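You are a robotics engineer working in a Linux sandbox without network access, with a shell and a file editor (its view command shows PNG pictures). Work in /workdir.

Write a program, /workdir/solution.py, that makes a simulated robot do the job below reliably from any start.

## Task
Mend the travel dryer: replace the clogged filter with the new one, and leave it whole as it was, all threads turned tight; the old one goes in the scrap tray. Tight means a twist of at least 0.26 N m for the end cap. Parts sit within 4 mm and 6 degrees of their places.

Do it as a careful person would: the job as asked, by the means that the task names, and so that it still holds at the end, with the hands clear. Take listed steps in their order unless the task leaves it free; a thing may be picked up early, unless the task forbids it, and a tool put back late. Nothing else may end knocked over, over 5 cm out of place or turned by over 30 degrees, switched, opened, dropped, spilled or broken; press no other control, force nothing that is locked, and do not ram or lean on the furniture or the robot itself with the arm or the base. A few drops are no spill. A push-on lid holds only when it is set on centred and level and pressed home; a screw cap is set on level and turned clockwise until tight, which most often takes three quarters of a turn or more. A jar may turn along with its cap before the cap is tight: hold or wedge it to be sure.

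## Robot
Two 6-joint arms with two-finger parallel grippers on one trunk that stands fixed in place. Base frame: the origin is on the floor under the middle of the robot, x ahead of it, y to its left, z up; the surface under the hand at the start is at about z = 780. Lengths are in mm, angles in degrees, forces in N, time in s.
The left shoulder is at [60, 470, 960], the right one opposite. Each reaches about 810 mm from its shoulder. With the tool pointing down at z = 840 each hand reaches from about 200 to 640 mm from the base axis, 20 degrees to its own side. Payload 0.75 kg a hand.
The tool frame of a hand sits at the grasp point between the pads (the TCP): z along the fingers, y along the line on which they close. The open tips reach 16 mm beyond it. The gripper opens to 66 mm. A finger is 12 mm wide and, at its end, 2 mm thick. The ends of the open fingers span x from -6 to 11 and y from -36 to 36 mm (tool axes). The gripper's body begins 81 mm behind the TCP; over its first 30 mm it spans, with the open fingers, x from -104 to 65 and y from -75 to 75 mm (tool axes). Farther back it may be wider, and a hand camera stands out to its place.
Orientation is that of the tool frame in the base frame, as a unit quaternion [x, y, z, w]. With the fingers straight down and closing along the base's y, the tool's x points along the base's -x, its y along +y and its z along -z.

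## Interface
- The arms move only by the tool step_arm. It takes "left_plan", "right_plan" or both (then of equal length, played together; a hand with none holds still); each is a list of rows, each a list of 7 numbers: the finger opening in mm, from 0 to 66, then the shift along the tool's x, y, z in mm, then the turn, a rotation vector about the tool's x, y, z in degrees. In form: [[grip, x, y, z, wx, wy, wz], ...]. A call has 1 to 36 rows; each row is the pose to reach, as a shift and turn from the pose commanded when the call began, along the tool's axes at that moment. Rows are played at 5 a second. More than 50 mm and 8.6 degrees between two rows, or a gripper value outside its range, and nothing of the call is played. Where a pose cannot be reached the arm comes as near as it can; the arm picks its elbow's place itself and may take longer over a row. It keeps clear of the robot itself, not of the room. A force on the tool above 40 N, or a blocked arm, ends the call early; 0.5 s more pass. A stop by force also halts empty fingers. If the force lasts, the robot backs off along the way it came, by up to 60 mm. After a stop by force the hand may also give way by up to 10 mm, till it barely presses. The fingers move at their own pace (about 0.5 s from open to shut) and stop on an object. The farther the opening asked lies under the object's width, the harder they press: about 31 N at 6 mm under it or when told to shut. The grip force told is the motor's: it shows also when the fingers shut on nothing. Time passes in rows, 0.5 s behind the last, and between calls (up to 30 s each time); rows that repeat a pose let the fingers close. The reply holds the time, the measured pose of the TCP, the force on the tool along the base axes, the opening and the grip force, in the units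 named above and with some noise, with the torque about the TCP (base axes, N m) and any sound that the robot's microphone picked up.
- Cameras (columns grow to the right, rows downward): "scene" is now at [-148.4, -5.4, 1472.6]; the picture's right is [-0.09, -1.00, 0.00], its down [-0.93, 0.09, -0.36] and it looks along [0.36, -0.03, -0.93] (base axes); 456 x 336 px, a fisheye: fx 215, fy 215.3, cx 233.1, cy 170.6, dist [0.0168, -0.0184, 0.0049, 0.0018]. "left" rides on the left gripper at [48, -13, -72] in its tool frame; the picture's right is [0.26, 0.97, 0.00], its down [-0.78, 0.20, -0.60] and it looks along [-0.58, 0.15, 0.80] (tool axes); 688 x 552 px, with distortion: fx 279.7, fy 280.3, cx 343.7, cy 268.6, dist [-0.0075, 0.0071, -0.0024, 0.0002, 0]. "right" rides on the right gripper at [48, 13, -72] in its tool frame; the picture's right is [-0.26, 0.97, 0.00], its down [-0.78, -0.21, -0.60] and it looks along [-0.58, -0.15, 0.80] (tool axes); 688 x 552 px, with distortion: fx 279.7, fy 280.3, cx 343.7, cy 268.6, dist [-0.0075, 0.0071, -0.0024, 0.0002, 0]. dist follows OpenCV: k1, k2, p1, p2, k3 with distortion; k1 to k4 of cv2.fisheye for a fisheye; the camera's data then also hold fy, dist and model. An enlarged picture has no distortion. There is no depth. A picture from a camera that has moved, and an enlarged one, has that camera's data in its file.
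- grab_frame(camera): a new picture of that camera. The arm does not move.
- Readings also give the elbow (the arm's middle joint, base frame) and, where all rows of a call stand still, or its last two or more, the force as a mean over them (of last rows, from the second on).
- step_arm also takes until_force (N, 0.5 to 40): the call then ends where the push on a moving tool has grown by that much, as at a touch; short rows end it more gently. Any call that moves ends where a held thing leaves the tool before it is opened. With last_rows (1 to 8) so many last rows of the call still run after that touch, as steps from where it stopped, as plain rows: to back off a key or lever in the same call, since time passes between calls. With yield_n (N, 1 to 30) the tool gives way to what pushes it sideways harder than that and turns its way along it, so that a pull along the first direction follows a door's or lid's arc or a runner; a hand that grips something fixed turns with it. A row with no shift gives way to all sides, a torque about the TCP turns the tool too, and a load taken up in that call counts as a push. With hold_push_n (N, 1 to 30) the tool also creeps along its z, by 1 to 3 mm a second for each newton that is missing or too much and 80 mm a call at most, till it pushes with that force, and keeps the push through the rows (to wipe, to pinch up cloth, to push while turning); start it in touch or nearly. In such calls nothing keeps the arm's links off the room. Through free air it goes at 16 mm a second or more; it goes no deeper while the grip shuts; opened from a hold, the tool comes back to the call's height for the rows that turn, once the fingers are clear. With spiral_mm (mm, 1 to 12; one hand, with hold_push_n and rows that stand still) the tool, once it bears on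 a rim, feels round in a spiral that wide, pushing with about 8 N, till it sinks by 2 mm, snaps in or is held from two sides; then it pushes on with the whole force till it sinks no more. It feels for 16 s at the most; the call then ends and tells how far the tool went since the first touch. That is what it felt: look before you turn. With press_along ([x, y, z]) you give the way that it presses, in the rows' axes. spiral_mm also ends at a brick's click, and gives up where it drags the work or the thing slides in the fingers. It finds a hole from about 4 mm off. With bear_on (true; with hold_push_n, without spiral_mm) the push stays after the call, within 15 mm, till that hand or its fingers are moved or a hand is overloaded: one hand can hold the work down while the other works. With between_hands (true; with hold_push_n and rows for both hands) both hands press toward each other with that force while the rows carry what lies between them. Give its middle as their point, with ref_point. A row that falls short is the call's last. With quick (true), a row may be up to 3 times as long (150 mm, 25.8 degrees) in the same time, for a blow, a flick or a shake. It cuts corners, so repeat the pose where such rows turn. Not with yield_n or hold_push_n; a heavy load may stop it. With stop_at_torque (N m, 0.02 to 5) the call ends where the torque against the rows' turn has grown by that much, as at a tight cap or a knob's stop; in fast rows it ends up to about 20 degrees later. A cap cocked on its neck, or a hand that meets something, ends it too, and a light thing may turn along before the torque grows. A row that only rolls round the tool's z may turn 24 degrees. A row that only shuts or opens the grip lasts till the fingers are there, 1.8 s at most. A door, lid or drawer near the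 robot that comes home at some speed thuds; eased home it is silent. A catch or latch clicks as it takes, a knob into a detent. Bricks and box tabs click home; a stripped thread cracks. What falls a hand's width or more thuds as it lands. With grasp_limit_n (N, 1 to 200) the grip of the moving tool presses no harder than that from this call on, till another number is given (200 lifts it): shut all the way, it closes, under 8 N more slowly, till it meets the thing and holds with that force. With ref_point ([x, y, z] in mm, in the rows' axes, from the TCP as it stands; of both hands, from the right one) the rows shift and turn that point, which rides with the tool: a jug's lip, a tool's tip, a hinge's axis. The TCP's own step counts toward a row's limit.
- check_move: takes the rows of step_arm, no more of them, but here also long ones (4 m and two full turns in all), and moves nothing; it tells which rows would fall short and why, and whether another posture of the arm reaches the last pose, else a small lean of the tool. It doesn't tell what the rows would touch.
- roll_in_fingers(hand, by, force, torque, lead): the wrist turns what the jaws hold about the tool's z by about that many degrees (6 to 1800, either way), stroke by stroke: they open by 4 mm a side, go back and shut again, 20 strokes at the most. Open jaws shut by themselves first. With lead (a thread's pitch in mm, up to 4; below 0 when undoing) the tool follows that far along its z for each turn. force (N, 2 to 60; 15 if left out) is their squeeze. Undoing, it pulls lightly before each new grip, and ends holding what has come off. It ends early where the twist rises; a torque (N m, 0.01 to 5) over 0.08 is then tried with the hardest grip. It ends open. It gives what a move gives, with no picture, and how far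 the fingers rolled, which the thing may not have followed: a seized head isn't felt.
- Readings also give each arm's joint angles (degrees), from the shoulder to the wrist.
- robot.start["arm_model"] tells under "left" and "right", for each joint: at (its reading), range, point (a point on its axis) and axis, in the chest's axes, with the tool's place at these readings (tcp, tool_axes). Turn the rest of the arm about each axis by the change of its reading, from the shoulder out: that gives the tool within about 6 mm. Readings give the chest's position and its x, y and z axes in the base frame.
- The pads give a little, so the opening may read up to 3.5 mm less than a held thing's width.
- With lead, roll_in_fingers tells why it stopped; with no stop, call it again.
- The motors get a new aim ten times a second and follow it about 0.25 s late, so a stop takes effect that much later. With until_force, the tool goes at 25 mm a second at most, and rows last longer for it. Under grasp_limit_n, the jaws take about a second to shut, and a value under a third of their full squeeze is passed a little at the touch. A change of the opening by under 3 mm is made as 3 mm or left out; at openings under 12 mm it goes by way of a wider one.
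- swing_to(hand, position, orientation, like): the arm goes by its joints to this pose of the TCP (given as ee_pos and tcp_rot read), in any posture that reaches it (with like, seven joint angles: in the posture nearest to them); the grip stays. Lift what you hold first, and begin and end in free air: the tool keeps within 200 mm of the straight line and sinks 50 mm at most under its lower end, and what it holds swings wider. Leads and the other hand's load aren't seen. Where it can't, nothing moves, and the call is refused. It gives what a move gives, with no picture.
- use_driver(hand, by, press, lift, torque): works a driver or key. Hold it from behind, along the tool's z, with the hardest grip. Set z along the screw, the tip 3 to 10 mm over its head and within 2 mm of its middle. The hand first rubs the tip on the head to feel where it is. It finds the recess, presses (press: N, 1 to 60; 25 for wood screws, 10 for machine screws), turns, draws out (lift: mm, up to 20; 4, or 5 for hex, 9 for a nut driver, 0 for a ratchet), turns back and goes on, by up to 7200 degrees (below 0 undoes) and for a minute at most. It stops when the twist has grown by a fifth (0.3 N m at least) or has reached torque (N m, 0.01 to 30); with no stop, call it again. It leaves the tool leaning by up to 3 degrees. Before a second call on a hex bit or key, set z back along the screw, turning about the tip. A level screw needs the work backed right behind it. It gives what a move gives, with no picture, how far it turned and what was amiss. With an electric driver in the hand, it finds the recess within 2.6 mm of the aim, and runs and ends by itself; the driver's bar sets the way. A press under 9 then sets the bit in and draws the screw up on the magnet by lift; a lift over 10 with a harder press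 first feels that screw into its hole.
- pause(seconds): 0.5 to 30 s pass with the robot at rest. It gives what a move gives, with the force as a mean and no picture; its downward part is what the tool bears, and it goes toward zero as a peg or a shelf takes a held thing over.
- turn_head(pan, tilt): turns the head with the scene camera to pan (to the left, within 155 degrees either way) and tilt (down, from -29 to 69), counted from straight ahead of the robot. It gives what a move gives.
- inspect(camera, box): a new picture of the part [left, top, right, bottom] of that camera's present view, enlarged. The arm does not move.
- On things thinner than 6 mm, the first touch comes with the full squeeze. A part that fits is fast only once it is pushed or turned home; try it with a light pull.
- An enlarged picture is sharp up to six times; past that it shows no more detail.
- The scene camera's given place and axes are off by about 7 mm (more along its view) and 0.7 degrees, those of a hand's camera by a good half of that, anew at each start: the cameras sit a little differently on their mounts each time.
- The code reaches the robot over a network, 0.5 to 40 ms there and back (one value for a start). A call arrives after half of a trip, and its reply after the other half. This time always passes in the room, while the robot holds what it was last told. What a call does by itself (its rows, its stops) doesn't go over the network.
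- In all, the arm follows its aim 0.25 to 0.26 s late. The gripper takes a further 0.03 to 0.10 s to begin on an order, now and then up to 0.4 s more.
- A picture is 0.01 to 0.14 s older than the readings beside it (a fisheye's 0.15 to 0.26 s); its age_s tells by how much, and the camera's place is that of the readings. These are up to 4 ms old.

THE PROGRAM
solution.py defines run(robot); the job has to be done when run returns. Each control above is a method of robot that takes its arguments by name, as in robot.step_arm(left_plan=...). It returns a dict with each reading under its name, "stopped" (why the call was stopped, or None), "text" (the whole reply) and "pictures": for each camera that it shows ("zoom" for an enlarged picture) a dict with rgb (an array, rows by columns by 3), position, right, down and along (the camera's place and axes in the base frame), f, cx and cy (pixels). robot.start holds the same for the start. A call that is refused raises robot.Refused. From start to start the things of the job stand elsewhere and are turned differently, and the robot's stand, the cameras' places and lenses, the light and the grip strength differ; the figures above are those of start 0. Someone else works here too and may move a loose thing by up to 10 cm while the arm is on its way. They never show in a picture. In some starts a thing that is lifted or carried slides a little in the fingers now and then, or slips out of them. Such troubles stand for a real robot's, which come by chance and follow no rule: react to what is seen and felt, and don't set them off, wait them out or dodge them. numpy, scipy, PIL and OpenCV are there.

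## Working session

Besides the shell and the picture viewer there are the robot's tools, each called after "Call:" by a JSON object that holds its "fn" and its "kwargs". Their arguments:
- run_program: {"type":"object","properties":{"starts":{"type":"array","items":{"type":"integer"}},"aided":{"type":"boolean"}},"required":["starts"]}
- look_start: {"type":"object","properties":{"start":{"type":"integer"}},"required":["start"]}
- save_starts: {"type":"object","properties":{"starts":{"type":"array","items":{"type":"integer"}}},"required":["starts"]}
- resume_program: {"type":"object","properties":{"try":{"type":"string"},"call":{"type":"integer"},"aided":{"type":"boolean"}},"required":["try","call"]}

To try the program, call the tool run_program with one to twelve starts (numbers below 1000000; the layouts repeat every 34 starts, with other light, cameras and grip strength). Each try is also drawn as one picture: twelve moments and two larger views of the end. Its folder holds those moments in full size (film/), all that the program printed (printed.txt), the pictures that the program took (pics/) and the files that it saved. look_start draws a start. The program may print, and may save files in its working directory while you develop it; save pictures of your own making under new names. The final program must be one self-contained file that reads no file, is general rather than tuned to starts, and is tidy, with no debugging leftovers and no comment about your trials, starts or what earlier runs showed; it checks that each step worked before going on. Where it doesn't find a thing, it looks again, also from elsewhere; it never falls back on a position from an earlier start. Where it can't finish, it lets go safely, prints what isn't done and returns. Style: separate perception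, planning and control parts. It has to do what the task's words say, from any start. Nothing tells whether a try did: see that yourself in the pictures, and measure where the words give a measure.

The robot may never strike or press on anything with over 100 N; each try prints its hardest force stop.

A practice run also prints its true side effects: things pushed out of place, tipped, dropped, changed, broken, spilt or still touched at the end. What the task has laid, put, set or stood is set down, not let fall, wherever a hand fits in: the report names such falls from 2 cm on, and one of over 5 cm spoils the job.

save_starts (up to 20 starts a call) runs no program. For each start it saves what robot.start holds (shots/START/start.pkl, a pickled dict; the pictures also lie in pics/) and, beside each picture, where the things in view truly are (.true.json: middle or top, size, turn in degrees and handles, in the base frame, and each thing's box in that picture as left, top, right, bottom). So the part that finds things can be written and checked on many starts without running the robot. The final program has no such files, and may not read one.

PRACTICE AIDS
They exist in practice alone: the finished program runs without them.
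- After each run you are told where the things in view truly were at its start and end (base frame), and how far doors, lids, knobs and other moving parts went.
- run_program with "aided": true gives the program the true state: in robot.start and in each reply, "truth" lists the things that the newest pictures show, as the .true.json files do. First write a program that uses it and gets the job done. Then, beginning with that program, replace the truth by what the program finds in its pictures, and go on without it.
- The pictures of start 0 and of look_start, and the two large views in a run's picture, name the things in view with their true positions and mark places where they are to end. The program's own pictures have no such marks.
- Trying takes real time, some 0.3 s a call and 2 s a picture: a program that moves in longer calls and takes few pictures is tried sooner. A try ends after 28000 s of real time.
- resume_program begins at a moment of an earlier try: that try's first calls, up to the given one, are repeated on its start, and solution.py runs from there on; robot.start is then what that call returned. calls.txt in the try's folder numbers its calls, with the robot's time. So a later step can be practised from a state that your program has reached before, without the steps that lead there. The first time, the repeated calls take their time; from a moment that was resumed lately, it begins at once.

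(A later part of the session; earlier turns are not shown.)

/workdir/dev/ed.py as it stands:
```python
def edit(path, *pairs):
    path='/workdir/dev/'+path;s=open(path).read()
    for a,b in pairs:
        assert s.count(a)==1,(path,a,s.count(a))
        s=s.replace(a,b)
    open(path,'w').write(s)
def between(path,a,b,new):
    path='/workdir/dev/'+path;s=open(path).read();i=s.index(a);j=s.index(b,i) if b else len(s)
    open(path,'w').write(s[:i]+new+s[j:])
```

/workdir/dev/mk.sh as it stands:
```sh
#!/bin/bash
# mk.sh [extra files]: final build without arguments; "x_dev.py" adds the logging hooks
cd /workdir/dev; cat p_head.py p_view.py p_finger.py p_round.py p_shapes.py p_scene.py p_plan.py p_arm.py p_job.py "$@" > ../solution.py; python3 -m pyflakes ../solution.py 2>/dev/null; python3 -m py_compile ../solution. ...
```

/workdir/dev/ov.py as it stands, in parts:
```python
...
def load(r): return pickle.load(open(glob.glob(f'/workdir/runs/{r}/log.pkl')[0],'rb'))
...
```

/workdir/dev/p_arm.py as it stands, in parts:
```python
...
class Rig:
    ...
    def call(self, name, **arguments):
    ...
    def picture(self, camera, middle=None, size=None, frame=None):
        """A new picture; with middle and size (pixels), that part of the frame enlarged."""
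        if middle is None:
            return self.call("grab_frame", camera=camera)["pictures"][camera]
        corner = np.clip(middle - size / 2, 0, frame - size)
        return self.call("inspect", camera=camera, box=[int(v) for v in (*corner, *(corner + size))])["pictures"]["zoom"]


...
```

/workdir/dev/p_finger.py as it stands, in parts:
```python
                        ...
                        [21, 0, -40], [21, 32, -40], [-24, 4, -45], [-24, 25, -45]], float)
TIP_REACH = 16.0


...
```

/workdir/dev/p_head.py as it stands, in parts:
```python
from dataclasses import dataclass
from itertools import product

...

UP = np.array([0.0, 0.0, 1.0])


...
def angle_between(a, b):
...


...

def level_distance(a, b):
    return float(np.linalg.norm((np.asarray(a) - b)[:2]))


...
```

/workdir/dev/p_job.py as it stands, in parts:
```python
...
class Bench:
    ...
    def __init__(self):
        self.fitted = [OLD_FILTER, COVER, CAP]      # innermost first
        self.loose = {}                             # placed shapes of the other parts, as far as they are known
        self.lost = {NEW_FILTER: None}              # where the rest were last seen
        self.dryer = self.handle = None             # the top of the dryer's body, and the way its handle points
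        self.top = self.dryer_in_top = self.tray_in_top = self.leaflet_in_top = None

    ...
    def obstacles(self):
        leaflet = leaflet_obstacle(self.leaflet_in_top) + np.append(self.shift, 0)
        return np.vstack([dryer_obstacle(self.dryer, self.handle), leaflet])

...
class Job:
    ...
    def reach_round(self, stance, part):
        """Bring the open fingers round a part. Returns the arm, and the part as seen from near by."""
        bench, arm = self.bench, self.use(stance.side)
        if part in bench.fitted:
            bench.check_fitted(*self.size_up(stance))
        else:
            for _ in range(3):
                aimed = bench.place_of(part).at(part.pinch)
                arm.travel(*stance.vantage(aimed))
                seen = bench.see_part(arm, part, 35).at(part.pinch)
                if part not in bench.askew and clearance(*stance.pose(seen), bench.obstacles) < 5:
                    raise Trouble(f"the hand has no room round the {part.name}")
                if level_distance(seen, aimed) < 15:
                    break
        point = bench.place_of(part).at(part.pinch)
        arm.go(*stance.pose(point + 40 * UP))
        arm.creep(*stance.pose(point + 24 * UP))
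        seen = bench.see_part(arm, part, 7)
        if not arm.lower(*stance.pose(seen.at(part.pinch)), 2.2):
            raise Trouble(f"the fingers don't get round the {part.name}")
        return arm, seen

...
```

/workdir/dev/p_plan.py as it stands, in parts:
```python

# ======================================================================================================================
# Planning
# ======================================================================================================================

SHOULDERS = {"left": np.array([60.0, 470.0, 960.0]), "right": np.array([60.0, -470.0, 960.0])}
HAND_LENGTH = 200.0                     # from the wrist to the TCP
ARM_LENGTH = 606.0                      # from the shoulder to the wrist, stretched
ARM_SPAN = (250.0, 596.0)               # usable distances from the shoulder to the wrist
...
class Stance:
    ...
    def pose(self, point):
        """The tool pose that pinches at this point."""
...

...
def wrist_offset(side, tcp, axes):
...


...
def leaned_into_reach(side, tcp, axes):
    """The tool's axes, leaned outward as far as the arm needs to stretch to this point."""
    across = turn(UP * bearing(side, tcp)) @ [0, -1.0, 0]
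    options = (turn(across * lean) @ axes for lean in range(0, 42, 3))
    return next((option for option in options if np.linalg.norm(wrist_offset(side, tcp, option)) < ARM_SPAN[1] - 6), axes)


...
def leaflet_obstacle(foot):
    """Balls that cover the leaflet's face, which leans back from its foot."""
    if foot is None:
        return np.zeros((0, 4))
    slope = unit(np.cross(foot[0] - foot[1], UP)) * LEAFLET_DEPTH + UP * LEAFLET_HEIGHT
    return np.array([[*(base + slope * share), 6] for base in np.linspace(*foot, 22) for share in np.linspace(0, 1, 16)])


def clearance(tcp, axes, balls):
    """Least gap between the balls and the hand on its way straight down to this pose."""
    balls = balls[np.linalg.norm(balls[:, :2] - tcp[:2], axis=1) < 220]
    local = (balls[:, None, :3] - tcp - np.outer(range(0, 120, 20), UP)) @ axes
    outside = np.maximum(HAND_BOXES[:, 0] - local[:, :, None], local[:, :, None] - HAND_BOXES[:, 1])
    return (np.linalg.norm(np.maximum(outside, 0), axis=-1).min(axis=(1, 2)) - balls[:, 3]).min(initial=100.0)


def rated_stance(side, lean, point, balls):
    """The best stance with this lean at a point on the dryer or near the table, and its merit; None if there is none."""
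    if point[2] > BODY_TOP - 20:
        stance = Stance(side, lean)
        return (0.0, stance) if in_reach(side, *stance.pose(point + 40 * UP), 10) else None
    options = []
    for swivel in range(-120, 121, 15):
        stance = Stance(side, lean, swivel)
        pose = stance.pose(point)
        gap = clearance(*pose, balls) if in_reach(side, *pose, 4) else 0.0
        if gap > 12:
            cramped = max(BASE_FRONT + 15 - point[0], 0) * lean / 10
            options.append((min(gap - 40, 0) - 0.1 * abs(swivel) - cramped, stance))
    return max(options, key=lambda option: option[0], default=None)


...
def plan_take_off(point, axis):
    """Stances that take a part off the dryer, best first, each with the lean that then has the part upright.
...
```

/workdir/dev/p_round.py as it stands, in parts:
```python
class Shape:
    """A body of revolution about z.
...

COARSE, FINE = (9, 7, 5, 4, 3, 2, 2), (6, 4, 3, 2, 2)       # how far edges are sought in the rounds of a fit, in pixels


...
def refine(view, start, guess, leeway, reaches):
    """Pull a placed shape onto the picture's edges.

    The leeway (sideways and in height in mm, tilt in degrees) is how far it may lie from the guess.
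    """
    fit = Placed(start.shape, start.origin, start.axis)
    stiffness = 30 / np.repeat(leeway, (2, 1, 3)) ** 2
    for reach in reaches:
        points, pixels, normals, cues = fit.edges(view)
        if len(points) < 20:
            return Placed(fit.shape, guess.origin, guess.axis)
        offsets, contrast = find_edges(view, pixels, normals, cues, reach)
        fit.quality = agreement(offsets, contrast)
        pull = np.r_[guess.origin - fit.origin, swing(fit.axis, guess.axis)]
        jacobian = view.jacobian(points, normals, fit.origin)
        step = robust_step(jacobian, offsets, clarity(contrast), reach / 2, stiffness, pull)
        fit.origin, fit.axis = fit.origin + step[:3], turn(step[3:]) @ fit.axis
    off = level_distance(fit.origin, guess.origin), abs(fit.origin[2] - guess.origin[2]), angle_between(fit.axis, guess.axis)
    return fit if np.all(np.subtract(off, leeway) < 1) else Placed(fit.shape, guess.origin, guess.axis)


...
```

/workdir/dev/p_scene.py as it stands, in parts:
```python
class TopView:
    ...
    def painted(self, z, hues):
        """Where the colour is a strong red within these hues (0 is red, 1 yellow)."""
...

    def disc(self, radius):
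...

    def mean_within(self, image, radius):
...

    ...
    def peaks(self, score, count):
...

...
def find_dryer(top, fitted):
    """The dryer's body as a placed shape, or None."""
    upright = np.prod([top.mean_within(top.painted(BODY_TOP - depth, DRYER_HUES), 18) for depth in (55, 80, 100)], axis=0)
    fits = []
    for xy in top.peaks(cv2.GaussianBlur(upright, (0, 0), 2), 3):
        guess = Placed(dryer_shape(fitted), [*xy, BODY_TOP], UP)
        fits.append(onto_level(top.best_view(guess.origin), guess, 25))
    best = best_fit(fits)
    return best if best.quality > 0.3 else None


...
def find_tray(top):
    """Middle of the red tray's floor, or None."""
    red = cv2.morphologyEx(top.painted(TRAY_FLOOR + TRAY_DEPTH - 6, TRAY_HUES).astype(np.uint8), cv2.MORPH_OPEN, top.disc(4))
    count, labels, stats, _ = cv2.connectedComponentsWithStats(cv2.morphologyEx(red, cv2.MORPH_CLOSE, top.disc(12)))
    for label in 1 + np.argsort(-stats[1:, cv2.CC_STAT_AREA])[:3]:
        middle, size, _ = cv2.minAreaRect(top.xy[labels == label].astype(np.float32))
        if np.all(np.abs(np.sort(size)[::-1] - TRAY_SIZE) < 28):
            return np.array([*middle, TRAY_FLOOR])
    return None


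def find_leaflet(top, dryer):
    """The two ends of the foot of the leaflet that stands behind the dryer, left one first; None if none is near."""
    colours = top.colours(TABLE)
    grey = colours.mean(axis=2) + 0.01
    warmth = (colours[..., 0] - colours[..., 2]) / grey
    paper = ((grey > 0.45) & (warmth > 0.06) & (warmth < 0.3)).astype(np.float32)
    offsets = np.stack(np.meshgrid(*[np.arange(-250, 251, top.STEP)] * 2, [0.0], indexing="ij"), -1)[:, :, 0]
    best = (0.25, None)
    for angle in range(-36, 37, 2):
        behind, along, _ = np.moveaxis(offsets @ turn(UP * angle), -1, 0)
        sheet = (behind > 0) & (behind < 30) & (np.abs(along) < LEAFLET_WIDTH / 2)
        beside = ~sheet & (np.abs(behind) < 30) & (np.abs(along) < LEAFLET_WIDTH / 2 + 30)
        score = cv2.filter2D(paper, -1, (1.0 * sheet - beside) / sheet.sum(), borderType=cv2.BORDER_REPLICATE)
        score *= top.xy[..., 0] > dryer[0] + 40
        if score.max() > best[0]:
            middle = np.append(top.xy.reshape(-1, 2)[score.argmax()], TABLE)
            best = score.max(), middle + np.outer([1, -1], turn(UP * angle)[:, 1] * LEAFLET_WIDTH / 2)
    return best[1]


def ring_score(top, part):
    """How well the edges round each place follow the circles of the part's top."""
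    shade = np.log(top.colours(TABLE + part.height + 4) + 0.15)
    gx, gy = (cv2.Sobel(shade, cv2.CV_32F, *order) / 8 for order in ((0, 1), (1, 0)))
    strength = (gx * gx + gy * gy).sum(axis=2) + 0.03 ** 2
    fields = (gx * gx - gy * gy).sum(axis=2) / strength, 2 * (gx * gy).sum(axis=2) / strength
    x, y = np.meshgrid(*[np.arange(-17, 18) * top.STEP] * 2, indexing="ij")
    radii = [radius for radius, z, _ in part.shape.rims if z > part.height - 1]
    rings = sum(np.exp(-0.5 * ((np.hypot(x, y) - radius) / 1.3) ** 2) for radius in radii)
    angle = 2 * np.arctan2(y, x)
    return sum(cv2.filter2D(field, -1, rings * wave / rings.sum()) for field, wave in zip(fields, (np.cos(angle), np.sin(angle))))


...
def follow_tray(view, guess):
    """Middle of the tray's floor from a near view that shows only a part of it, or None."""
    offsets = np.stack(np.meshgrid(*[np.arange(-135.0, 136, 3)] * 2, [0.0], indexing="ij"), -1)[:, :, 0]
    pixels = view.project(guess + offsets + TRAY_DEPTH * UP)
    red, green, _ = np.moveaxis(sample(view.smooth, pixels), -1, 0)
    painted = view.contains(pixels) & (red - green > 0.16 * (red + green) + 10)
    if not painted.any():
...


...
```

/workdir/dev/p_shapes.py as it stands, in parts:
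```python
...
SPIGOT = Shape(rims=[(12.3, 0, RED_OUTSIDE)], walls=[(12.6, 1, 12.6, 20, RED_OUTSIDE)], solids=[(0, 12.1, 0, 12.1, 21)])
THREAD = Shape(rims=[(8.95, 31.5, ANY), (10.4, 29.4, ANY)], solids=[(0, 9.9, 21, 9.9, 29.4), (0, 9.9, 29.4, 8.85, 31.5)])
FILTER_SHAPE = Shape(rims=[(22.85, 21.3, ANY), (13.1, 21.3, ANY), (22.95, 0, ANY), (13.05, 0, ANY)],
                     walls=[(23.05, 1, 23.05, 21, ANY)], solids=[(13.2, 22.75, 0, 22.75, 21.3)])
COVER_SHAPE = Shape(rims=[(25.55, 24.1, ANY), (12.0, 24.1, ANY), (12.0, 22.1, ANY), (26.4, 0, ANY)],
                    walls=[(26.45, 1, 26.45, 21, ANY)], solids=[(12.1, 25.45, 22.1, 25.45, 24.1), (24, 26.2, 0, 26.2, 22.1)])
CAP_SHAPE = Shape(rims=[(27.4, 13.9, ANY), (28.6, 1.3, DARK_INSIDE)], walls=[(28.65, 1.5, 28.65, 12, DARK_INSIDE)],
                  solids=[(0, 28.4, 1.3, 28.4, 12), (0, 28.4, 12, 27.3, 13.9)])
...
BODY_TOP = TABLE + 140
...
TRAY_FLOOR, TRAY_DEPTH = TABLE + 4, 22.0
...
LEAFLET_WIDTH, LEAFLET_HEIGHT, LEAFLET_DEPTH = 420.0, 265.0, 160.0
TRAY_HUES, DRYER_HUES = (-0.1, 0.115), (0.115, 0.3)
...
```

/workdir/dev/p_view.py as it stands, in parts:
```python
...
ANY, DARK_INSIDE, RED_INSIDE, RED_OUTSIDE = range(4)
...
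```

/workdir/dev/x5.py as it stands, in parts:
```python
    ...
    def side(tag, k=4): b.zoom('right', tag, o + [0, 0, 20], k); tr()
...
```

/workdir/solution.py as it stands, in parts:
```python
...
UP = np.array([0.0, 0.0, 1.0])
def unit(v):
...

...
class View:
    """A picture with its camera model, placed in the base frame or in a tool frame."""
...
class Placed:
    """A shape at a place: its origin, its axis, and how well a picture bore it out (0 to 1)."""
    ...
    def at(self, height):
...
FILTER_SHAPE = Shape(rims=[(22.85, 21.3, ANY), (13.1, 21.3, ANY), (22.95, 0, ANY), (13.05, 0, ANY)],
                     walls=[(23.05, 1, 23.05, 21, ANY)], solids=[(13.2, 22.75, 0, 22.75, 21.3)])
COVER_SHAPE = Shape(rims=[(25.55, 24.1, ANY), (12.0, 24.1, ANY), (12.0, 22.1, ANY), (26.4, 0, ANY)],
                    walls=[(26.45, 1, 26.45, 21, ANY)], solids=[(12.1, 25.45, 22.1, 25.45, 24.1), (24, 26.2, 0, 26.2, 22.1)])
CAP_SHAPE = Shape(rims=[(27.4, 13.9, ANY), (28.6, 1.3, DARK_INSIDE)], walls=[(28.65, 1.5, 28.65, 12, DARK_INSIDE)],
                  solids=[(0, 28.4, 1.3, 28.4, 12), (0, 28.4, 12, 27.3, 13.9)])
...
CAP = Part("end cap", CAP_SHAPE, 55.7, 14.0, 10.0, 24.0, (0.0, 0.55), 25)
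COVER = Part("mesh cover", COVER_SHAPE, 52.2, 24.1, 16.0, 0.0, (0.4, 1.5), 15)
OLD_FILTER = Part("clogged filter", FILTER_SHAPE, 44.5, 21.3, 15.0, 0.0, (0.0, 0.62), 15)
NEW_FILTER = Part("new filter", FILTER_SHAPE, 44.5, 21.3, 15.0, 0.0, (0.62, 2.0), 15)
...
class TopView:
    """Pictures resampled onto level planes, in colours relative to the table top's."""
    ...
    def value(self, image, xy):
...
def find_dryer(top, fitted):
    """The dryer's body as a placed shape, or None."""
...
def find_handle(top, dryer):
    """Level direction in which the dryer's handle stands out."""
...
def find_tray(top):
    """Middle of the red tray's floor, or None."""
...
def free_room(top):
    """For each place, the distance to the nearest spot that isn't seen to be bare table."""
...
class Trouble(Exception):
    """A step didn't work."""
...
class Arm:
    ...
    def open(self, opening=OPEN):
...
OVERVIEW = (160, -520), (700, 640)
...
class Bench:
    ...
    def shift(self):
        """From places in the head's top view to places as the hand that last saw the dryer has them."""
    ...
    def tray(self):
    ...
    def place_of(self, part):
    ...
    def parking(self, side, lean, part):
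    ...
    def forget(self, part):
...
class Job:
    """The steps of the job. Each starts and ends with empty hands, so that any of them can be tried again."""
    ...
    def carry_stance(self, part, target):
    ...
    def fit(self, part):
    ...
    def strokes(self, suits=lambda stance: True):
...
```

```bash
cd /workdir && cat > /tmp/e.py <<'EOF'
exec(open('/workdir/dev/ed.py').read())
edit('p_plan.py',('''    slope = unit(np.cross(foot[0] - foot[1], UP)) * LEAFLET_DEPTH + UP * LEAFLET_HEIGHT
    return np.array([[*(base + slope * share), 6] for base in np.linspace(*foot, 22) for share in np.linspace(0, 1, 16)])
''','''    along = unit(foot[0] - foot[1])
    bases = np.linspace(foot[0] + 20 * along, foot[1] - 20 * along, 24)
    rises = np.linspace(0 * UP, np.cross(along, UP) * LEAFLET_DEPTH + UP * LEAFLET_HEIGHT, 16)
    return np.array([[*(base + rise), 6] for base in bases for rise in rises])
'''))
EOF
python3 /tmp/e.py; dev/mk.sh; cat > dev/t21.py <<'EOF'
import sys,glob,pickle,time,os; sys.path.insert(0,'/workdir')
from solution import *
if not os.path.exists('/tmp/layouts.pkl'):
    D={}
    for d in sorted(sum((glob.glob(f'/workdir/runs/{a}') for a in ('02[678]_*','03[024]_*','025_*')),[])):
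        n=int(d.split('_start')[1])
        if n in D or not glob.glob(d+'/log.pkl'): continue
        L=pickle.load(open(d+'/log.pkl','rb'));D[n]=([e['pic'] for e in L if e['cam']=='scene'][1:4],{k:v for e in L[::-1] for k,v in e['truth'].items()})
    pickle.dump(D,open('/tmp/layouts.pkl','wb'))
D=pickle.load(open('/tmp/layouts.pkl','rb'));rng=np.random.default_rng(0)
class R: start={}
tot=np.zeros(4)
for n in sorted(D):
    if len(sys.argv)>1 and n%2!=int(sys.argv[1]): continue
    pics,T=D[n];job=Job(R);b=job.bench;t=time.time()
    b.top=TopView([View(p) for p in pics],*OVERVIEW);dr=find_dryer(b.top,b.fitted);b.dryer_in_top=dr.origin;b.dryer=np.array([*T['end cap']['centre'][:2],920.])
    b.handle=find_handle(b.top,dr);b.tray_in_top=find_tray(b.top);b.leaflet_in_top=find_leaflet(b.top,dr.origin)
    b.loose[NEW_FILTER]=Placed(FILTER_SHAPE,np.array(T['new filter']['centre'])-11*UP,UP);out=[]
    st,sw=job.strokes(lambda s:b.parking(s.side,s.lean,CAP) is not None)
    def note(side,lean,p,part):
        s=rated_stance(side,lean,p+part.pinch*UP,b.obstacles)[1];out.append('%s%d/%d(%d,%d)g%d'%(side[0],lean,s.swivel,p[0],p[1],clearance(*s.pose(p+part.pinch*UP),b.obstacles)))
    p=b.parking(st.side,st.lean,CAP);note(st.side,st.lean,p,CAP);b.forget(CAP);b.loose[CAP]=Placed(CAP_SHAPE,p,UP)
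    pl=b.place_of(COVER);s,l=next((s,l) for s,l in plan_take_off(pl.at(16),UP) if b.parking(s.side,l,COVER) is not None)
    p=b.parking(s.side,l,COVER);note(s.side,l,p,COVER);b.forget(COVER);b.loose[COVER]=Placed(COVER_SHAPE,p,UP)
    s=job.carry_stance(OLD_FILTER,b.tray);note(s.side,s.lean,b.tray,OLD_FILTER)
    s=job.carry_stance(NEW_FILTER,b.dryer);note(s.side,s.lean,b.loose[NEW_FILTER].origin,NEW_FILTER)
    room=free_room(b.top);fails=[]
    for k,part in enumerate((CAP,COVER)):
        home=b.loose[part].origin.copy();f=m=0
        while m<25:
            a=rng.uniform(0,6.3);q=home+rng.uniform(40,100)*np.array([np.cos(a),np.sin(a),0])
            if b.top.value(room,(q-b.shift)[None,:2]).item()<32: continue
            m+=1;b.loose[part].origin=q
            try: job.carry_stance(part,b.dryer) if part is COVER else job.strokes(lambda s:rated_stance(s.side,s.lean,q+10*UP,b.obstacles))
            except Trouble: f+=1;fails.append((part.name[0],int(q[0]),int(q[1])))
        b.loose[part].origin=home;tot[2*k:2*k+2]+=f,m
    print(n,*out,len(fails),*fails[:2],'%.0fs'%(time.time()-t),flush=True)
print(tot)
EOF
python3 dev/t21.py 0 > /tmp/a0.txt 2>&1 & sleep 100; cd /workdir; python3 dev/t21.py 1 > /tmp/a1.txt 2>&1; wait; sort -n /tmp/a0.txt /tmp/a1.txt
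```

```text
0 r0/-45(465,-324)g43 r19/30(289,-164)g22 r20/-30(318,-292)g87 l20/0(347,134)g47 0 4s
[  0. 425.   1. 425.]
[  3. 425.   0. 425.]
1 l12/0(323,317)g100 l19/0(435,285)g100 r20/-15(363,-203)g63 l20/0(357,182)g54 0 3s
2 l0/0(288,350)g100 l19/0(448,254)g100 r20/-30(318,-222)g79 l15/0(316,223)g49 0 4s
3 r16/0(324,-159)g45 r19/0(308,32)g50 r15/0(348,-298)g79 r30/-15(397,121)g43 0 4s
4 l12/0(317,269)g100 l19/0(429,269)g100 r15/0(387,-316)g100 l20/15(369,134)g40 0 3s
5 l0/0(326,453)g100 l19/-30(358,565)g100 l20/30(355,-89)g46 l15/0(379,320)g48 0 3s
6 l0/0(375,462)g100 l19/-30(343,334)g86 l20/0(388,-96)g25 l20/0(450,342)g76 0 3s
7 l0/0(320,408)g100 l19/0(496,296)g64 l25/0(345,-138)g46 l15/0(353,279)g68 0 4s
8 l0/0(315,425)g100 l19/-30(283,153)g48 l25/60(319,-94)g39 l15/0(348,291)g55 0 4s
9 l0/0(428,413)g100 l19/0(540,397)g100 l40/30(446,-103)g32 l20/0(457,280)g54 0 3s
10 l12/0(378,329)g100 l19/0(490,297)g100 r20/-15(387,-230)g56 l20/0(407,188)g66 0 3s
11 r0/0(461,-278)g46 r19/-15(493,-182)g43 r15/-15(315,-299)g52 l20/0(306,132)g49 0 5s
12 l0/0(367,466)g100 l19/0(479,466)g100 l20/30(452,-37)g27 l20/-15(436,336)g44 0 3s
13 l0/0(288,328)g100 l19/-30(400,328)g100 r20/-30(303,-231)g57 l20/-15(323,192)g56 0 4s
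14 l0/0(314,311)g100 l19/30(314,-104)g49 r20/-15(371,-241)g100 l20/15(344,181)g45 0 4s
15 l0/0(308,404)g100 l19/0(436,292)g63 l20/15(318,-113)g39 l20/30(313,276)g53 0 4s
16 l0/0(319,325)g100 l19/0(303,-58)g42 r30/-30(342,-196)g90 l20/15(373,201)g42 0 4s
17 l0/0(280,353)g100 l19/-30(392,385)g100 r20/-30(307,-206)g43 l15/0(337,229)g79 0 4s
18 l0/0(297,391)g100 l19/0(281,119)g43 l20/15(307,-128)g46 l15/0(329,252)g40 0 4s
19 l12/0(332,332)g100 l19/-15(300,92)g42 r30/45(377,-190)g41 l20/0(379,206)g54 0 4s
20 r0/0(492,-281)g56 r19/-15(540,-201)g36 r15/0(321,-283)g39 l20/0(298,128)g43 0 5s
21 r0/30(437,-252)g34 l19/-30(309,275)g100 r15/0(312,-261)g49 l20/0(303,134)g40 0 4s
22 r0/45(459,-346)g25 r19/0(443,69)g60 r15/0(330,-292)g47 l20/0(311,130)g74 3 ('e', 499, -327) ('e', 515, -339) 5s
23 l0/0(289,305)g100 l19/0(481,193)g66 r15/0(294,-253)g62 l20/0(349,181)g50 1 ('m', 573, 210) 4s
24 l12/0(369,388)g100 l19/0(545,276)g100 r40/-30(409,-129)g50 l20/0(422,268)g96 0 3s
25 r0/30(441,-296)g42 r19/-45(505,-104)g27 r20/-30(308,-273)g60 l20/15(327,139)g51 0 6s
26 l0/0(283,302)g100 l19/0(443,190)g57 r15/0(323,-245)g37 l20/-15(312,176)g60 0 4s
27 l0/0(319,460)g100 l19/-30(351,572)g100 l20/-15(351,-68)g40 l15/-15(387,335)g42 0 3s
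28 l0/0(309,426)g100 l19/0(421,266)g87 r30/30(307,-137)g44 l15/-15(292,281)g51 0 4s
29 l0/0(300,412)g100 l19/0(460,300)g89 l20/0(291,-120)g77 l15/0(328,283)g52 0 4s
30 l0/0(374,414)g100 l19/45(358,-17)g42 l40/0(416,-156)g65 l20/0(421,272)g82 0 4s
31 l12/0(342,361)g100 l19/0(310,105)g39 r40/-30(347,-173)g79 l15/0(340,222)g58 0 4s
32 l0/0(313,412)g100 l19/0(457,300)g94 l20/0(342,-123)g47 l15/0(340,290)g53 0 4s
33 l0/0(313,403)g100 l19/0(425,275)g84 l20/0(329,-115)g61 l10/0(284,274)g59 0 4s
```

```bash
cd /workdir && cat > dev/t22.py <<'EOF'
import glob,pickle,numpy as np
for d in sorted(sum((glob.glob(f'/workdir/runs/{a}') for a in ('02[5678]_*','03[0247]_*')),[])):
    if not glob.glob(d+'/log.pkl'): continue
    L=pickle.load(open(d+'/log.pkl','rb'));prev={}
    for i,e in enumerate(L):
        for k,t in e['truth'].items():
            c=np.array(t['centre'])
            if k in prev and k not in('hairbrush','hair clump') and abs(c[2]-prev[k][2])<12 and c[2]<900 and np.linalg.norm(c-prev[k])>14:
                near=min((round(np.linalg.norm(np.array(o['centre'][:2])-c[:2])),n) for n,o in e['truth'].items() if n!=k and o['centre'][2]<860)
                print(d.split('/')[-1],i,k,prev[k].astype(int),c.astype(int),round(np.linalg.norm(c-prev[k])),near)
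            prev[k]=c
EOF
python3 dev/t22.py
```

```text
025_start0 34 mesh cover [ 484 -290  792] [ 469 -224  792] 68 (162, 'scrap tray')
026_start6 38 mesh cover [344 317 792] [346 396 792] 79 (72, 'end cap')
026_start7 50 end cap [324 409 788] [418 415 788] 94 (90, 'sideboard top drawer')
027_start15 52 end cap [310 400 788] [322 408 788] 14 (117, 'sideboard top drawer')
027_start15 53 end cap [322 408 788] [372 442 788] 60 (63, 'sideboard top drawer')
030_start24 52 end cap [365 381 788] [433 399 788] 70 (20, 'comb')
030_start3 47 mesh cover [306  32 792] [298 -32 792] 64 (96, 'sideboard right door')
034_start29 57 end cap [307 410 788] [379 418 788] 72 (85, 'sideboard top drawer')
034_start31 39 mesh cover [313 108 792] [298  82 792] 30 (108, 'sideboard right door')
034_start32 38 mesh cover [457 300 792] [452 231 792] 69 (127, 'filter board')
034_start33 38 mesh cover [427 277 792] [472 305 792] 53 (191, 'filter board')
037_start17 104 end cap [ 454 -148  788] [ 403 -116  788] 60 (129, 'scrap tray')
```

```bash
cd /workdir && cat > /tmp/e.py <<'EOF'
exec(open('/workdir/dev/ed.py').read())
edit('p_job.py',
('''        self.top = self.dryer_in_top''','''        self.snags = np.zeros((0, 4))               # balls where the fingers last met something beside a part
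        self.top = self.dryer_in_top'''),
('self.handle), leaflet])','self.handle), leaflet, self.snags])'),
('''2.2):
            raise Trouble(f"the fingers don't''','''2.2):
            bench.snags = finger_obstacle(*arm.pose)
            raise Trouble(f"the fingers don't'''))
edit('p_plan.py',('''def clearance(''','''def finger_obstacle(tcp, axes):
    """Balls just outside the tips of the open fingers."""
    return np.array([[*(tcp + axes @ [0, aside, 12]), 3] for aside in (-42, 42)])


def clearance('''))
EOF
python3 /tmp/e.py; dev/mk.sh; awk 'length>120{print FILENAME":"FNR": "length}' dev/p_*.py; python3 - <<'EOF'
import re,ast
s=open('/workdir/solution.py').read();t=ast.parse(s)
names=set()
for n in ast.walk(t):
    if isinstance(n,(ast.FunctionDef,ast.ClassDef)): names.add(n.name)
for n in t.body:
    if isinstance(n,ast.Assign):
        for x in ast.walk(n.targets[0]):
            if isinstance(x,ast.Name): names.add(x.id)
print([n for n in names if len(re.findall(r'\b'+n+r'\b',s))<2])
EOF
which pyflakes flake8 pycodestyle; python3 -m pyflakes --version; python3 -m pycodestyle --version
```

```text
dev/p_arm.py:35: 121
dev/p_plan.py:79: 122
dev/p_plan.py:125: 121
dev/p_round.py:128: 125
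dev/p_scene.py:52: 122
dev/p_scene.py:79: 125
dev/p_scene.py:118: 130
dev/p_shapes.py:11: 121
dev/p_shapes.py:15: 125
['run', '__add__', 'TIP_REACH']which: no pyflakes in (/usr/local/sbin:/usr/local/bin:/usr/sbin:/usr/bin:/sbin:/bin)
which: no flake8 in (/usr/local/sbin:/usr/local/bin:/usr/sbin:/usr/bin:/sbin:/bin)
which: no pycodestyle in (/usr/local/sbin:/usr/local/bin:/usr/sbin:/usr/bin:/sbin:/bin)
python3.13: No module named pyflakes
python3.13: No module named pycodestyle
```

```bash
cd /workdir && cat > /tmp/e.py <<'EOF'
exec(open('/workdir/dev/ed.py').read())
edit('p_arm.py',('''        return self.call("inspect", camera=camera, box=[int(v) for v in (*corner, *(corner + size))])["pictures"]["zoom"]
''','''        box = [int(v) for v in (*corner, *(corner + size))]
        return self.call("inspect", camera=camera, box=box)["pictures"]["zoom"]
'''))
edit('p_plan.py',('''    return next((option for option in options if np.linalg.norm(wrist_offset(side, tcp, option)) < ARM_SPAN[1] - 6), axes)
''','''    return next((leaned for leaned in options if np.linalg.norm(wrist_offset(side, tcp, leaned)) < ARM_SPAN[1] - 6),
                axes)
'''),
('''"""The best stance with this lean at a point on the dryer or near the table, and its merit; None if there is none."""''',
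 '''"""The merit of the best stance with this lean at a point on the dryer or the table, and that stance; or None."""'''))
edit('p_round.py',('''    off = level_distance(fit.origin, guess.origin), abs(fit.origin[2] - guess.origin[2]), angle_between(fit.axis, guess.axis)
''','''    shift = fit.origin - guess.origin
    off = np.linalg.norm(shift[:2]), abs(shift[2]), angle_between(fit.axis, guess.axis)
'''),
('''COARSE, FINE = (9, 7, 5, 4, 3, 2, 2), (6, 4, 3, 2, 2)       # how far edges are sought in the rounds of a fit, in pixels
''','''# How far edges are sought in the rounds of a fit, in pixels.
COARSE, FINE = (9, 7, 5, 4, 3, 2, 2), (6, 4, 3, 2, 2)
'''))
edit('p_scene.py',('''    upright = np.prod([top.mean_within(top.painted(BODY_TOP - depth, DRYER_HUES), 18) for depth in (55, 80, 100)], axis=0)
    fits = []
    for xy in top.peaks(cv2.GaussianBlur(upright, (0, 0), 2), 3):
''','''    layers = [top.mean_within(top.painted(BODY_TOP - depth, DRYER_HUES), 18) for depth in (55, 80, 100)]
    fits = []
    for xy in top.peaks(cv2.GaussianBlur(np.prod(layers, axis=0), (0, 0), 2), 3):
'''),
('''    red = cv2.morphologyEx(top.painted(TRAY_FLOOR + TRAY_DEPTH - 6, TRAY_HUES).astype(np.uint8), cv2.MORPH_OPEN, top.disc(4))
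''','''    red = top.painted(TRAY_FLOOR + TRAY_DEPTH - 6, TRAY_HUES).astype(np.uint8)
    red = cv2.morphologyEx(red, cv2.MORPH_OPEN, top.disc(4))
'''),
('''    return sum(cv2.filter2D(field, -1, rings * wave / rings.sum()) for field, wave in zip(fields, (np.cos(angle), np.sin(angle))))
''','''    waves = np.cos(angle), np.sin(angle)
    return sum(cv2.filter2D(field, -1, rings * wave / rings.sum()) for field, wave in zip(fields, waves))
'''),
('''    offsets = np.stack(np.meshgrid(*[np.arange(-250, 251, top.STEP)] * 2, [0.0], indexing="ij"), -1)[:, :, 0]
''','''    offsets = level_grid(250, top.STEP)
'''),
('''    offsets = np.stack(np.meshgrid(*[np.arange(-135.0, 136, 3)] * 2, [0.0], indexing="ij"), -1)[:, :, 0]
''','''    offsets = level_grid(135, 3)
'''),
('''    x, y = np.meshgrid(*[np.arange(-17, 18) * top.STEP] * 2, indexing="ij")
''','''    x, y, _ = np.moveaxis(level_grid(34, top.STEP), -1, 0)
'''))
edit('p_shapes.py',('''THREAD = Shape(rims=[(8.95, 31.5, ANY), (10.4, 29.4, ANY)], solids''','''THREAD = Shape(rims=[(8.95, 31.5, ANY), (10.4, 29.4, ANY)],
               solids'''),
('''(26.45, 1, 26.45, 21, ANY)], solids''','''(26.45, 1, 26.45, 21, ANY)],
                    solids'''))
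edit('p_finger.py',('TIP_REACH = 16.0\n',''))
edit('p_head.py',('from dataclasses import dataclass\n','''"""Replace the travel dryer's clogged filter.

The end cap is unscrewed and the mesh cover lifted off, and both are stood on the table. The clogged filter goes in the
scrap tray. Then the new filter, the cover and the cap go on, and the cap is turned tight.

Perception fits the outlines of the round parts to the pictures. Planning chooses the hand, its stance and the places
for parts. Control moves the soft arms. The job ties them together and takes up again after a step has gone wrong.
Lengths are in mm, angles in degrees and forces in N; places are in the base frame unless it is said otherwise.
"""

from dataclasses import dataclass
'''),
('''UP = np.array([0.0, 0.0, 1.0])
''','''
# ======================================================================================================================
# Geometry
# ======================================================================================================================

UP = np.array([0.0, 0.0, 1.0])
'''),
('''def level_distance(''','''def level_grid(reach, step):
    """A square grid of level offsets round the origin."""
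    span = np.arange(-reach, reach + step / 2, step)
    return np.stack(np.meshgrid(span, span, [0.0], indexing="ij"), -1)[:, :, 0]


def level_distance('''))
import re
H='# '+'='*118+'\n'
for f,t in(('p_view.py','Perception: cameras and edges'),('p_round.py','Perception: fitting round things'),('p_shapes.py','Perception: the dryer and its parts'),('p_scene.py','Perception: the table from above')):
    s=open('/workdir/dev/'+f).read().lstrip('\n')
    open('/workdir/dev/'+f,'w').write('\n\n'+H+'# '+t+'\n'+H+'\n'+s)
EOF
python3 /tmp/e.py; dev/mk.sh; awk 'length>120{print FILENAME":"FNR": "length}' solution.py; python3 - <<'EOF'
import re
s=open('/workdir/solution.py').read()
for m in re.finditer(r'\n+(?=(def |class |@dataclass|# ====))',s):
    pre=s[:m.start()].split('\n')[-1]
    if len(m.group())!=3 and not pre.startswith(('@','#')): print(s[:m.end()].count('\n')+1,len(m.group()),pre[:50])
print(s.count('\n'))
EOF
rm -f /tmp/a0.txt; python3 dev/t21.py 0 | cut -c1-110 | head -4; dev/mk.sh x_dev.py
```

```text
73 4     return np.column_stack([x, np.cross(axis, x), 
1725
0 r0/-45(465,-324)g43 r19/30(289,-164)g22 r20/-30(318,-292)g87 l20/0(347,134)g47 0 4s
2 l0/0(288,350)g100 l19/0(448,254)g100 r20/-30(318,-222)g79 l15/0(316,223)g49 0 4s
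4 l12/0(317,269)g100 l19/0(429,269)g100 r15/0(387,-316)g100 l20/15(369,134)g40 0 3s
6 l0/0(375,462)g100 l19/-30(343,334)g86 l20/0(388,-96)g25 l20/0(450,342)g76 0 3s
```

```bash
cd /workdir && python3 - <<'EOF'
s=open('dev/p_head.py').read().rstrip('\n')+'\n'; open('dev/p_head.py','w').write(s)
EOF
dev/mk.sh x_dev.py; sed -n 68,82p solution.py
```

```text
    x = unit(np.cross(np.eye(3)[np.argmin(np.abs(axis))], axis))
    return np.column_stack([x, np.cross(axis, x), axis])


# ======================================================================================================================
# Perception: cameras and edges
# ======================================================================================================================

class View:
    """A picture with its camera model, placed in the base frame or in a tool frame."""

    def __init__(self, picture, position=None, axes=None):
        self.rgb = np.asarray(picture["rgb"], np.float32)
        self.position = np.array(picture["position"] if position is None else position, float)
        self.axes = picture_axes(picture) if axes is None else axes
```

Call:
{"fn": "run_program", "kwargs": {"starts": [102,124,127,113,122,123], "aided": true}}

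```text
start 102: the program ran to its end; ended at 632 s after 463 calls; force stops 0; side effects: none; picture: runs/038_start102/film.png
truly, at the start (base frame, mm): dryer stand middle [355.0, -51.0, 838.0], turned -71.0 degrees; cordless travel dryer middle [362.0, -71.0, 872.0], turned -71.0 degrees; new filter middle [347.0, 134.0, 799.0], turned -103.0 degrees; mesh cover middle [341.0, -14.0, 932.0], turned -71.0 degrees; end cap middle [341.0, -14.0, 952.0], turned -71.0 degrees; scrap tray top [322.0, -291.0, 784.0], turned -104.0 degrees; filter board middle [347.0, 134.0, 784.0], turned -103.0 degrees; scrap tray middle [322.0, -291.0, 793.0], turned -104.0 degrees; dryer leaflet middle [605.0, -74.0, 913.0], turned -77.0 degrees
truly, at the end (base frame, mm): dryer stand middle [355.0, -51.0, 838.0], turned -71.0 degrees; cordless travel dryer middle [362.0, -71.0, 872.0], turned -71.0 degrees; mesh cover middle [342.0, -15.0, 932.0], turned -31.0 degrees; end cap middle [342.0, -14.0, 952.0], turned -160.0 degrees; clogged filter middle [318.0, -292.0, 795.0], turned -93.0 degrees; scrap tray top [322.0, -291.0, 784.0], turned -104.0 degrees; scrap tray middle [322.0, -291.0, 793.0], turned -104.0 degrees; filter board middle [347.0, 134.0, 784.0], turned -103.0 degrees; hairbrush middle [563.0, 386.0, 796.0], turned 9.0 degrees; hair clump middle [635.0, 398.0, 816.0]; tail comb middle [245.0, -670.0, 759.0], turned -82.0 degrees; hairbrush middle [574.0, 240.0, 796.0], turned 1.0 degrees
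Trouble: the new filter doesn't go on.
Trouble: the fingers don't get round the mesh cover.
The dryer is mended.

start 124: the program ran to its end; ended at 552 s after 390 calls; force stops 0; side effects: none; picture: runs/038_start124/film.png
truly, at the start (base frame, mm): dryer stand middle [317.0, -78.0, 838.0], turned -51.0 degrees; cordless travel dryer middle [330.0, -94.0, 872.0], turned -51.0 degrees; new filter middle [311.0, 130.0, 799.0], turned -70.0 degrees; mesh cover middle [292.0, -47.0, 932.0], turned -51.0 degrees; end cap middle [292.0, -47.0, 952.0], turned -51.0 degrees; scrap tray top [329.0, -290.0, 784.0], turned -95.0 degrees; filter board middle [311.0, 130.0, 784.0], turned -70.0 degrees; scrap tray middle [329.0, -290.0, 793.0], turned -95.0 degrees; dryer leaflet middle [640.0, -98.0, 913.0], turned -101.0 degrees
truly, at the end (base frame, mm): dryer stand middle [317.0, -78.0, 838.0], turned -51.0 degrees; cordless travel dryer middle [330.0, -95.0, 872.0], turned -51.0 degrees; mesh cover middle [291.0, -48.0, 932.0], turned -28.0 degrees; end cap middle [293.0, -47.0, 952.0], turned -55.0 degrees; clogged filter middle [324.0, -290.0, 795.0], turned -76.0 degrees; scrap tray top [329.0, -290.0, 784.0], turned -95.0 degrees; scrap tray middle [329.0, -290.0, 793.0], turned -95.0 degrees; filter board middle [311.0, 130.0, 784.0], turned -70.0 degrees; hairbrush middle [563.0, 386.0, 796.0], turned 9.0 degrees; hair clump middle [635.0, 398.0, 816.0]; tail comb middle [245.0, -670.0, 759.0], turned -82.0 degrees; hairbrush middle [574.0, 240.0, 796.0], turned 1.0 degrees
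Trouble: the mesh cover isn't where it was.
The dryer is mended.

start 127: the program ran to its end; ended at 661 s after 446 calls; force stops 0; side effects: none; picture: runs/038_start127/film.png
truly, at the start (base frame, mm): dryer stand middle [346.0, -47.0, 838.0], turned -88.0 degrees; cordless travel dryer middle [347.0, -68.0, 872.0], turned -88.0 degrees; new filter middle [327.0, 139.0, 799.0], turned -94.0 degrees; mesh cover middle [344.0, -7.0, 932.0], turned -88.0 degrees; end cap middle [344.0, -7.0, 952.0], turned -88.0 degrees; scrap tray top [313.0, -282.0, 784.0], turned -105.0 degrees; scrap tray middle [313.0, -282.0, 793.0], turned -105.0 degrees; filter board middle [327.0, 139.0, 784.0], turned -94.0 degrees; dryer leaflet middle [661.0, -70.0, 913.0], turned -99.0 degrees
truly, at the end (base frame, mm): dryer stand middle [346.0, -48.0, 838.0], turned -88.0 degrees; cordless travel dryer middle [347.0, -69.0, 872.0], turned -88.0 degrees; mesh cover middle [344.0, -8.0, 932.0], turned -66.0 degrees; end cap middle [345.0, -8.0, 952.0], turned -34.0 degrees; clogged filter middle [306.0, -283.0, 795.0], turned -136.0 degrees; scrap tray top [313.0, -283.0, 784.0], turned -105.0 degrees; scrap tray middle [313.0, -283.0, 793.0], turned -105.0 degrees; filter board middle [327.0, 139.0, 784.0], turned -94.0 degrees; hairbrush middle [563.0, 386.0, 796.0], turned 9.0 degrees; tail comb middle [245.0, -670.0, 759.0], turned -82.0 degrees; hair clump middle [635.0, 398.0, 816.0]; hairbrush middle [574.0, 240.0, 796.0], turned 1.0 degrees
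The dryer is mended.

start 113: the program ran to its end; ended at 516 s after 365 calls; force stops 0; side effects: none; picture: runs/038_start113/film.png
truly, at the start (base frame, mm): dryer stand middle [336.0, -66.0, 838.0], turned -97.0 degrees; cordless travel dryer middle [333.0, -87.0, 872.0], turned -97.0 degrees; new filter middle [306.0, 132.0, 799.0], turned -105.0 degrees; mesh cover middle [340.0, -27.0, 932.0], turned -97.0 degrees; end cap middle [340.0, -27.0, 952.0], turned -97.0 degrees; scrap tray top [320.0, -295.0, 784.0], turned -91.0 degrees; scrap tray middle [320.0, -295.0, 793.0], turned -91.0 degrees; filter board middle [306.0, 132.0, 784.0], turned -105.0 degrees; dryer leaflet middle [633.0, -95.0, 913.0], turned -73.0 degrees
truly, at the end (base frame, mm): dryer stand middle [336.0, -66.0, 838.0], turned -97.0 degrees; cordless travel dryer middle [333.0, -87.0, 872.0], turned -97.0 degrees; new filter middle [340.0, -27.0, 931.0], turned -109.0 degrees; mesh cover middle [340.0, -27.0, 932.0], turned -94.0 degrees; end cap middle [340.0, -27.0, 952.0], turned -100.0 degrees; clogged filter middle [322.0, -295.0, 795.0], turned -152.0 degrees; scrap tray top [320.0, -295.0, 784.0], turned -91.0 degrees; scrap tray middle [320.0, -295.0, 793.0], turned -91.0 degrees; filter board middle [306.0, 132.0, 784.0], turned -105.0 degrees; hairbrush middle [563.0, 386.0, 796.0], turned 9.0 degrees; hair clump middle [635.0, 398.0, 816.0]; tail comb middle [245.0, -670.0, 759.0], turned -82.0 degrees; hairbrush middle [574.0, 240.0, 796.0], turned 1.0 degrees
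The dryer is mended.

start 122: the program ran to its end; ended at 522 s after 382 calls; force stops 0; side effects: none; picture: runs/038_start122/film.png
truly, at the start (base frame, mm): dryer stand middle [359.0, -56.0, 838.0], turned -82.0 degrees; cordless travel dryer middle [362.0, -76.0, 872.0], turned -82.0 degrees; new filter middle [298.0, 128.0, 799.0], turned -66.0 degrees; mesh cover middle [354.0, -16.0, 932.0], turned -82.0 degrees; end cap middle [354.0, -16.0, 952.0], turned -82.0 degrees; scrap tray top [322.0, -286.0, 784.0], turned -123.0 degrees; scrap tray middle [322.0, -286.0, 793.0], turned -123.0 degrees; filter board middle [298.0, 128.0, 784.0], turned -66.0 degrees; dryer leaflet middle [662.0, -86.0, 913.0], turned -70.0 degrees
truly, at the end (base frame, mm): dryer stand middle [359.0, -56.0, 838.0], turned -82.0 degrees; cordless travel dryer middle [362.0, -77.0, 872.0], turned -83.0 degrees; new filter middle [355.0, -17.0, 931.0], turned -73.0 degrees; mesh cover middle [354.0, -16.0, 932.0], turned -76.0 degrees; end cap middle [355.0, -17.0, 952.0], turned -85.0 degrees; clogged filter middle [317.0, -287.0, 795.0], turned -98.0 degrees; scrap tray top [322.0, -286.0, 784.0], turned -123.0 degrees; scrap tray middle [322.0, -286.0, 793.0], turned -123.0 degrees; filter board middle [298.0, 128.0, 784.0], turned -66.0 degrees; hairbrush middle [563.0, 386.0, 796.0], turned 9.0 degrees; hair clump middle [635.0, 398.0, 816.0]; tail comb middle [245.0, -670.0, 759.0], turned -82.0 degrees; hairbrush middle [574.0, 240.0, 796.0], turned 1.0 degrees
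The dryer is mended.

start 123: the program ran to its end; ended at 514 s after 367 calls; force stops 0; side effects: none; picture: runs/038_start123/film.png
truly, at the start (base frame, mm): dryer stand middle [356.0, -51.0, 838.0], turned -63.0 degrees; cordless travel dryer middle [365.0, -70.0, 872.0], turned -63.0 degrees; new filter middle [303.0, 134.0, 799.0], turned -92.0 degrees; mesh cover middle [338.0, -16.0, 932.0], turned -63.0 degrees; end cap middle [338.0, -16.0, 952.0], turned -63.0 degrees; scrap tray top [317.0, -269.0, 784.0], turned -66.0 degrees; filter board middle [303.0, 134.0, 784.0], turned -92.0 degrees; scrap tray middle [317.0, -269.0, 793.0], turned -66.0 degrees; dryer leaflet middle [643.0, -122.0, 913.0], turned -96.0 degrees
truly, at the end (base frame, mm): dryer stand middle [356.0, -52.0, 838.0], turned -63.0 degrees; cordless travel dryer middle [366.0, -71.0, 872.0], turned -64.0 degrees; new filter middle [339.0, -17.0, 931.0], turned -89.0 degrees; mesh cover middle [338.0, -17.0, 932.0], turned -63.0 degrees; end cap middle [339.0, -16.0, 952.0], turned -160.0 degrees; clogged filter middle [292.0, -284.0, 795.0], turned -82.0 degrees; scrap tray top [316.0, -269.0, 784.0], turned -66.0 degrees; scrap tray middle [316.0, -269.0, 793.0], turned -66.0 degrees; filter board middle [303.0, 134.0, 784.0], turned -92.0 degrees; hairbrush middle [563.0, 386.0, 796.0], turned 9.0 degrees; hair clump middle [635.0, 398.0, 816.0]; tail comb middle [245.0, -670.0, 759.0], turned -82.0 degrees; hairbrush middle [574.0, 240.0, 796.0], turned 1.0 degrees
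The dryer is mended.
```

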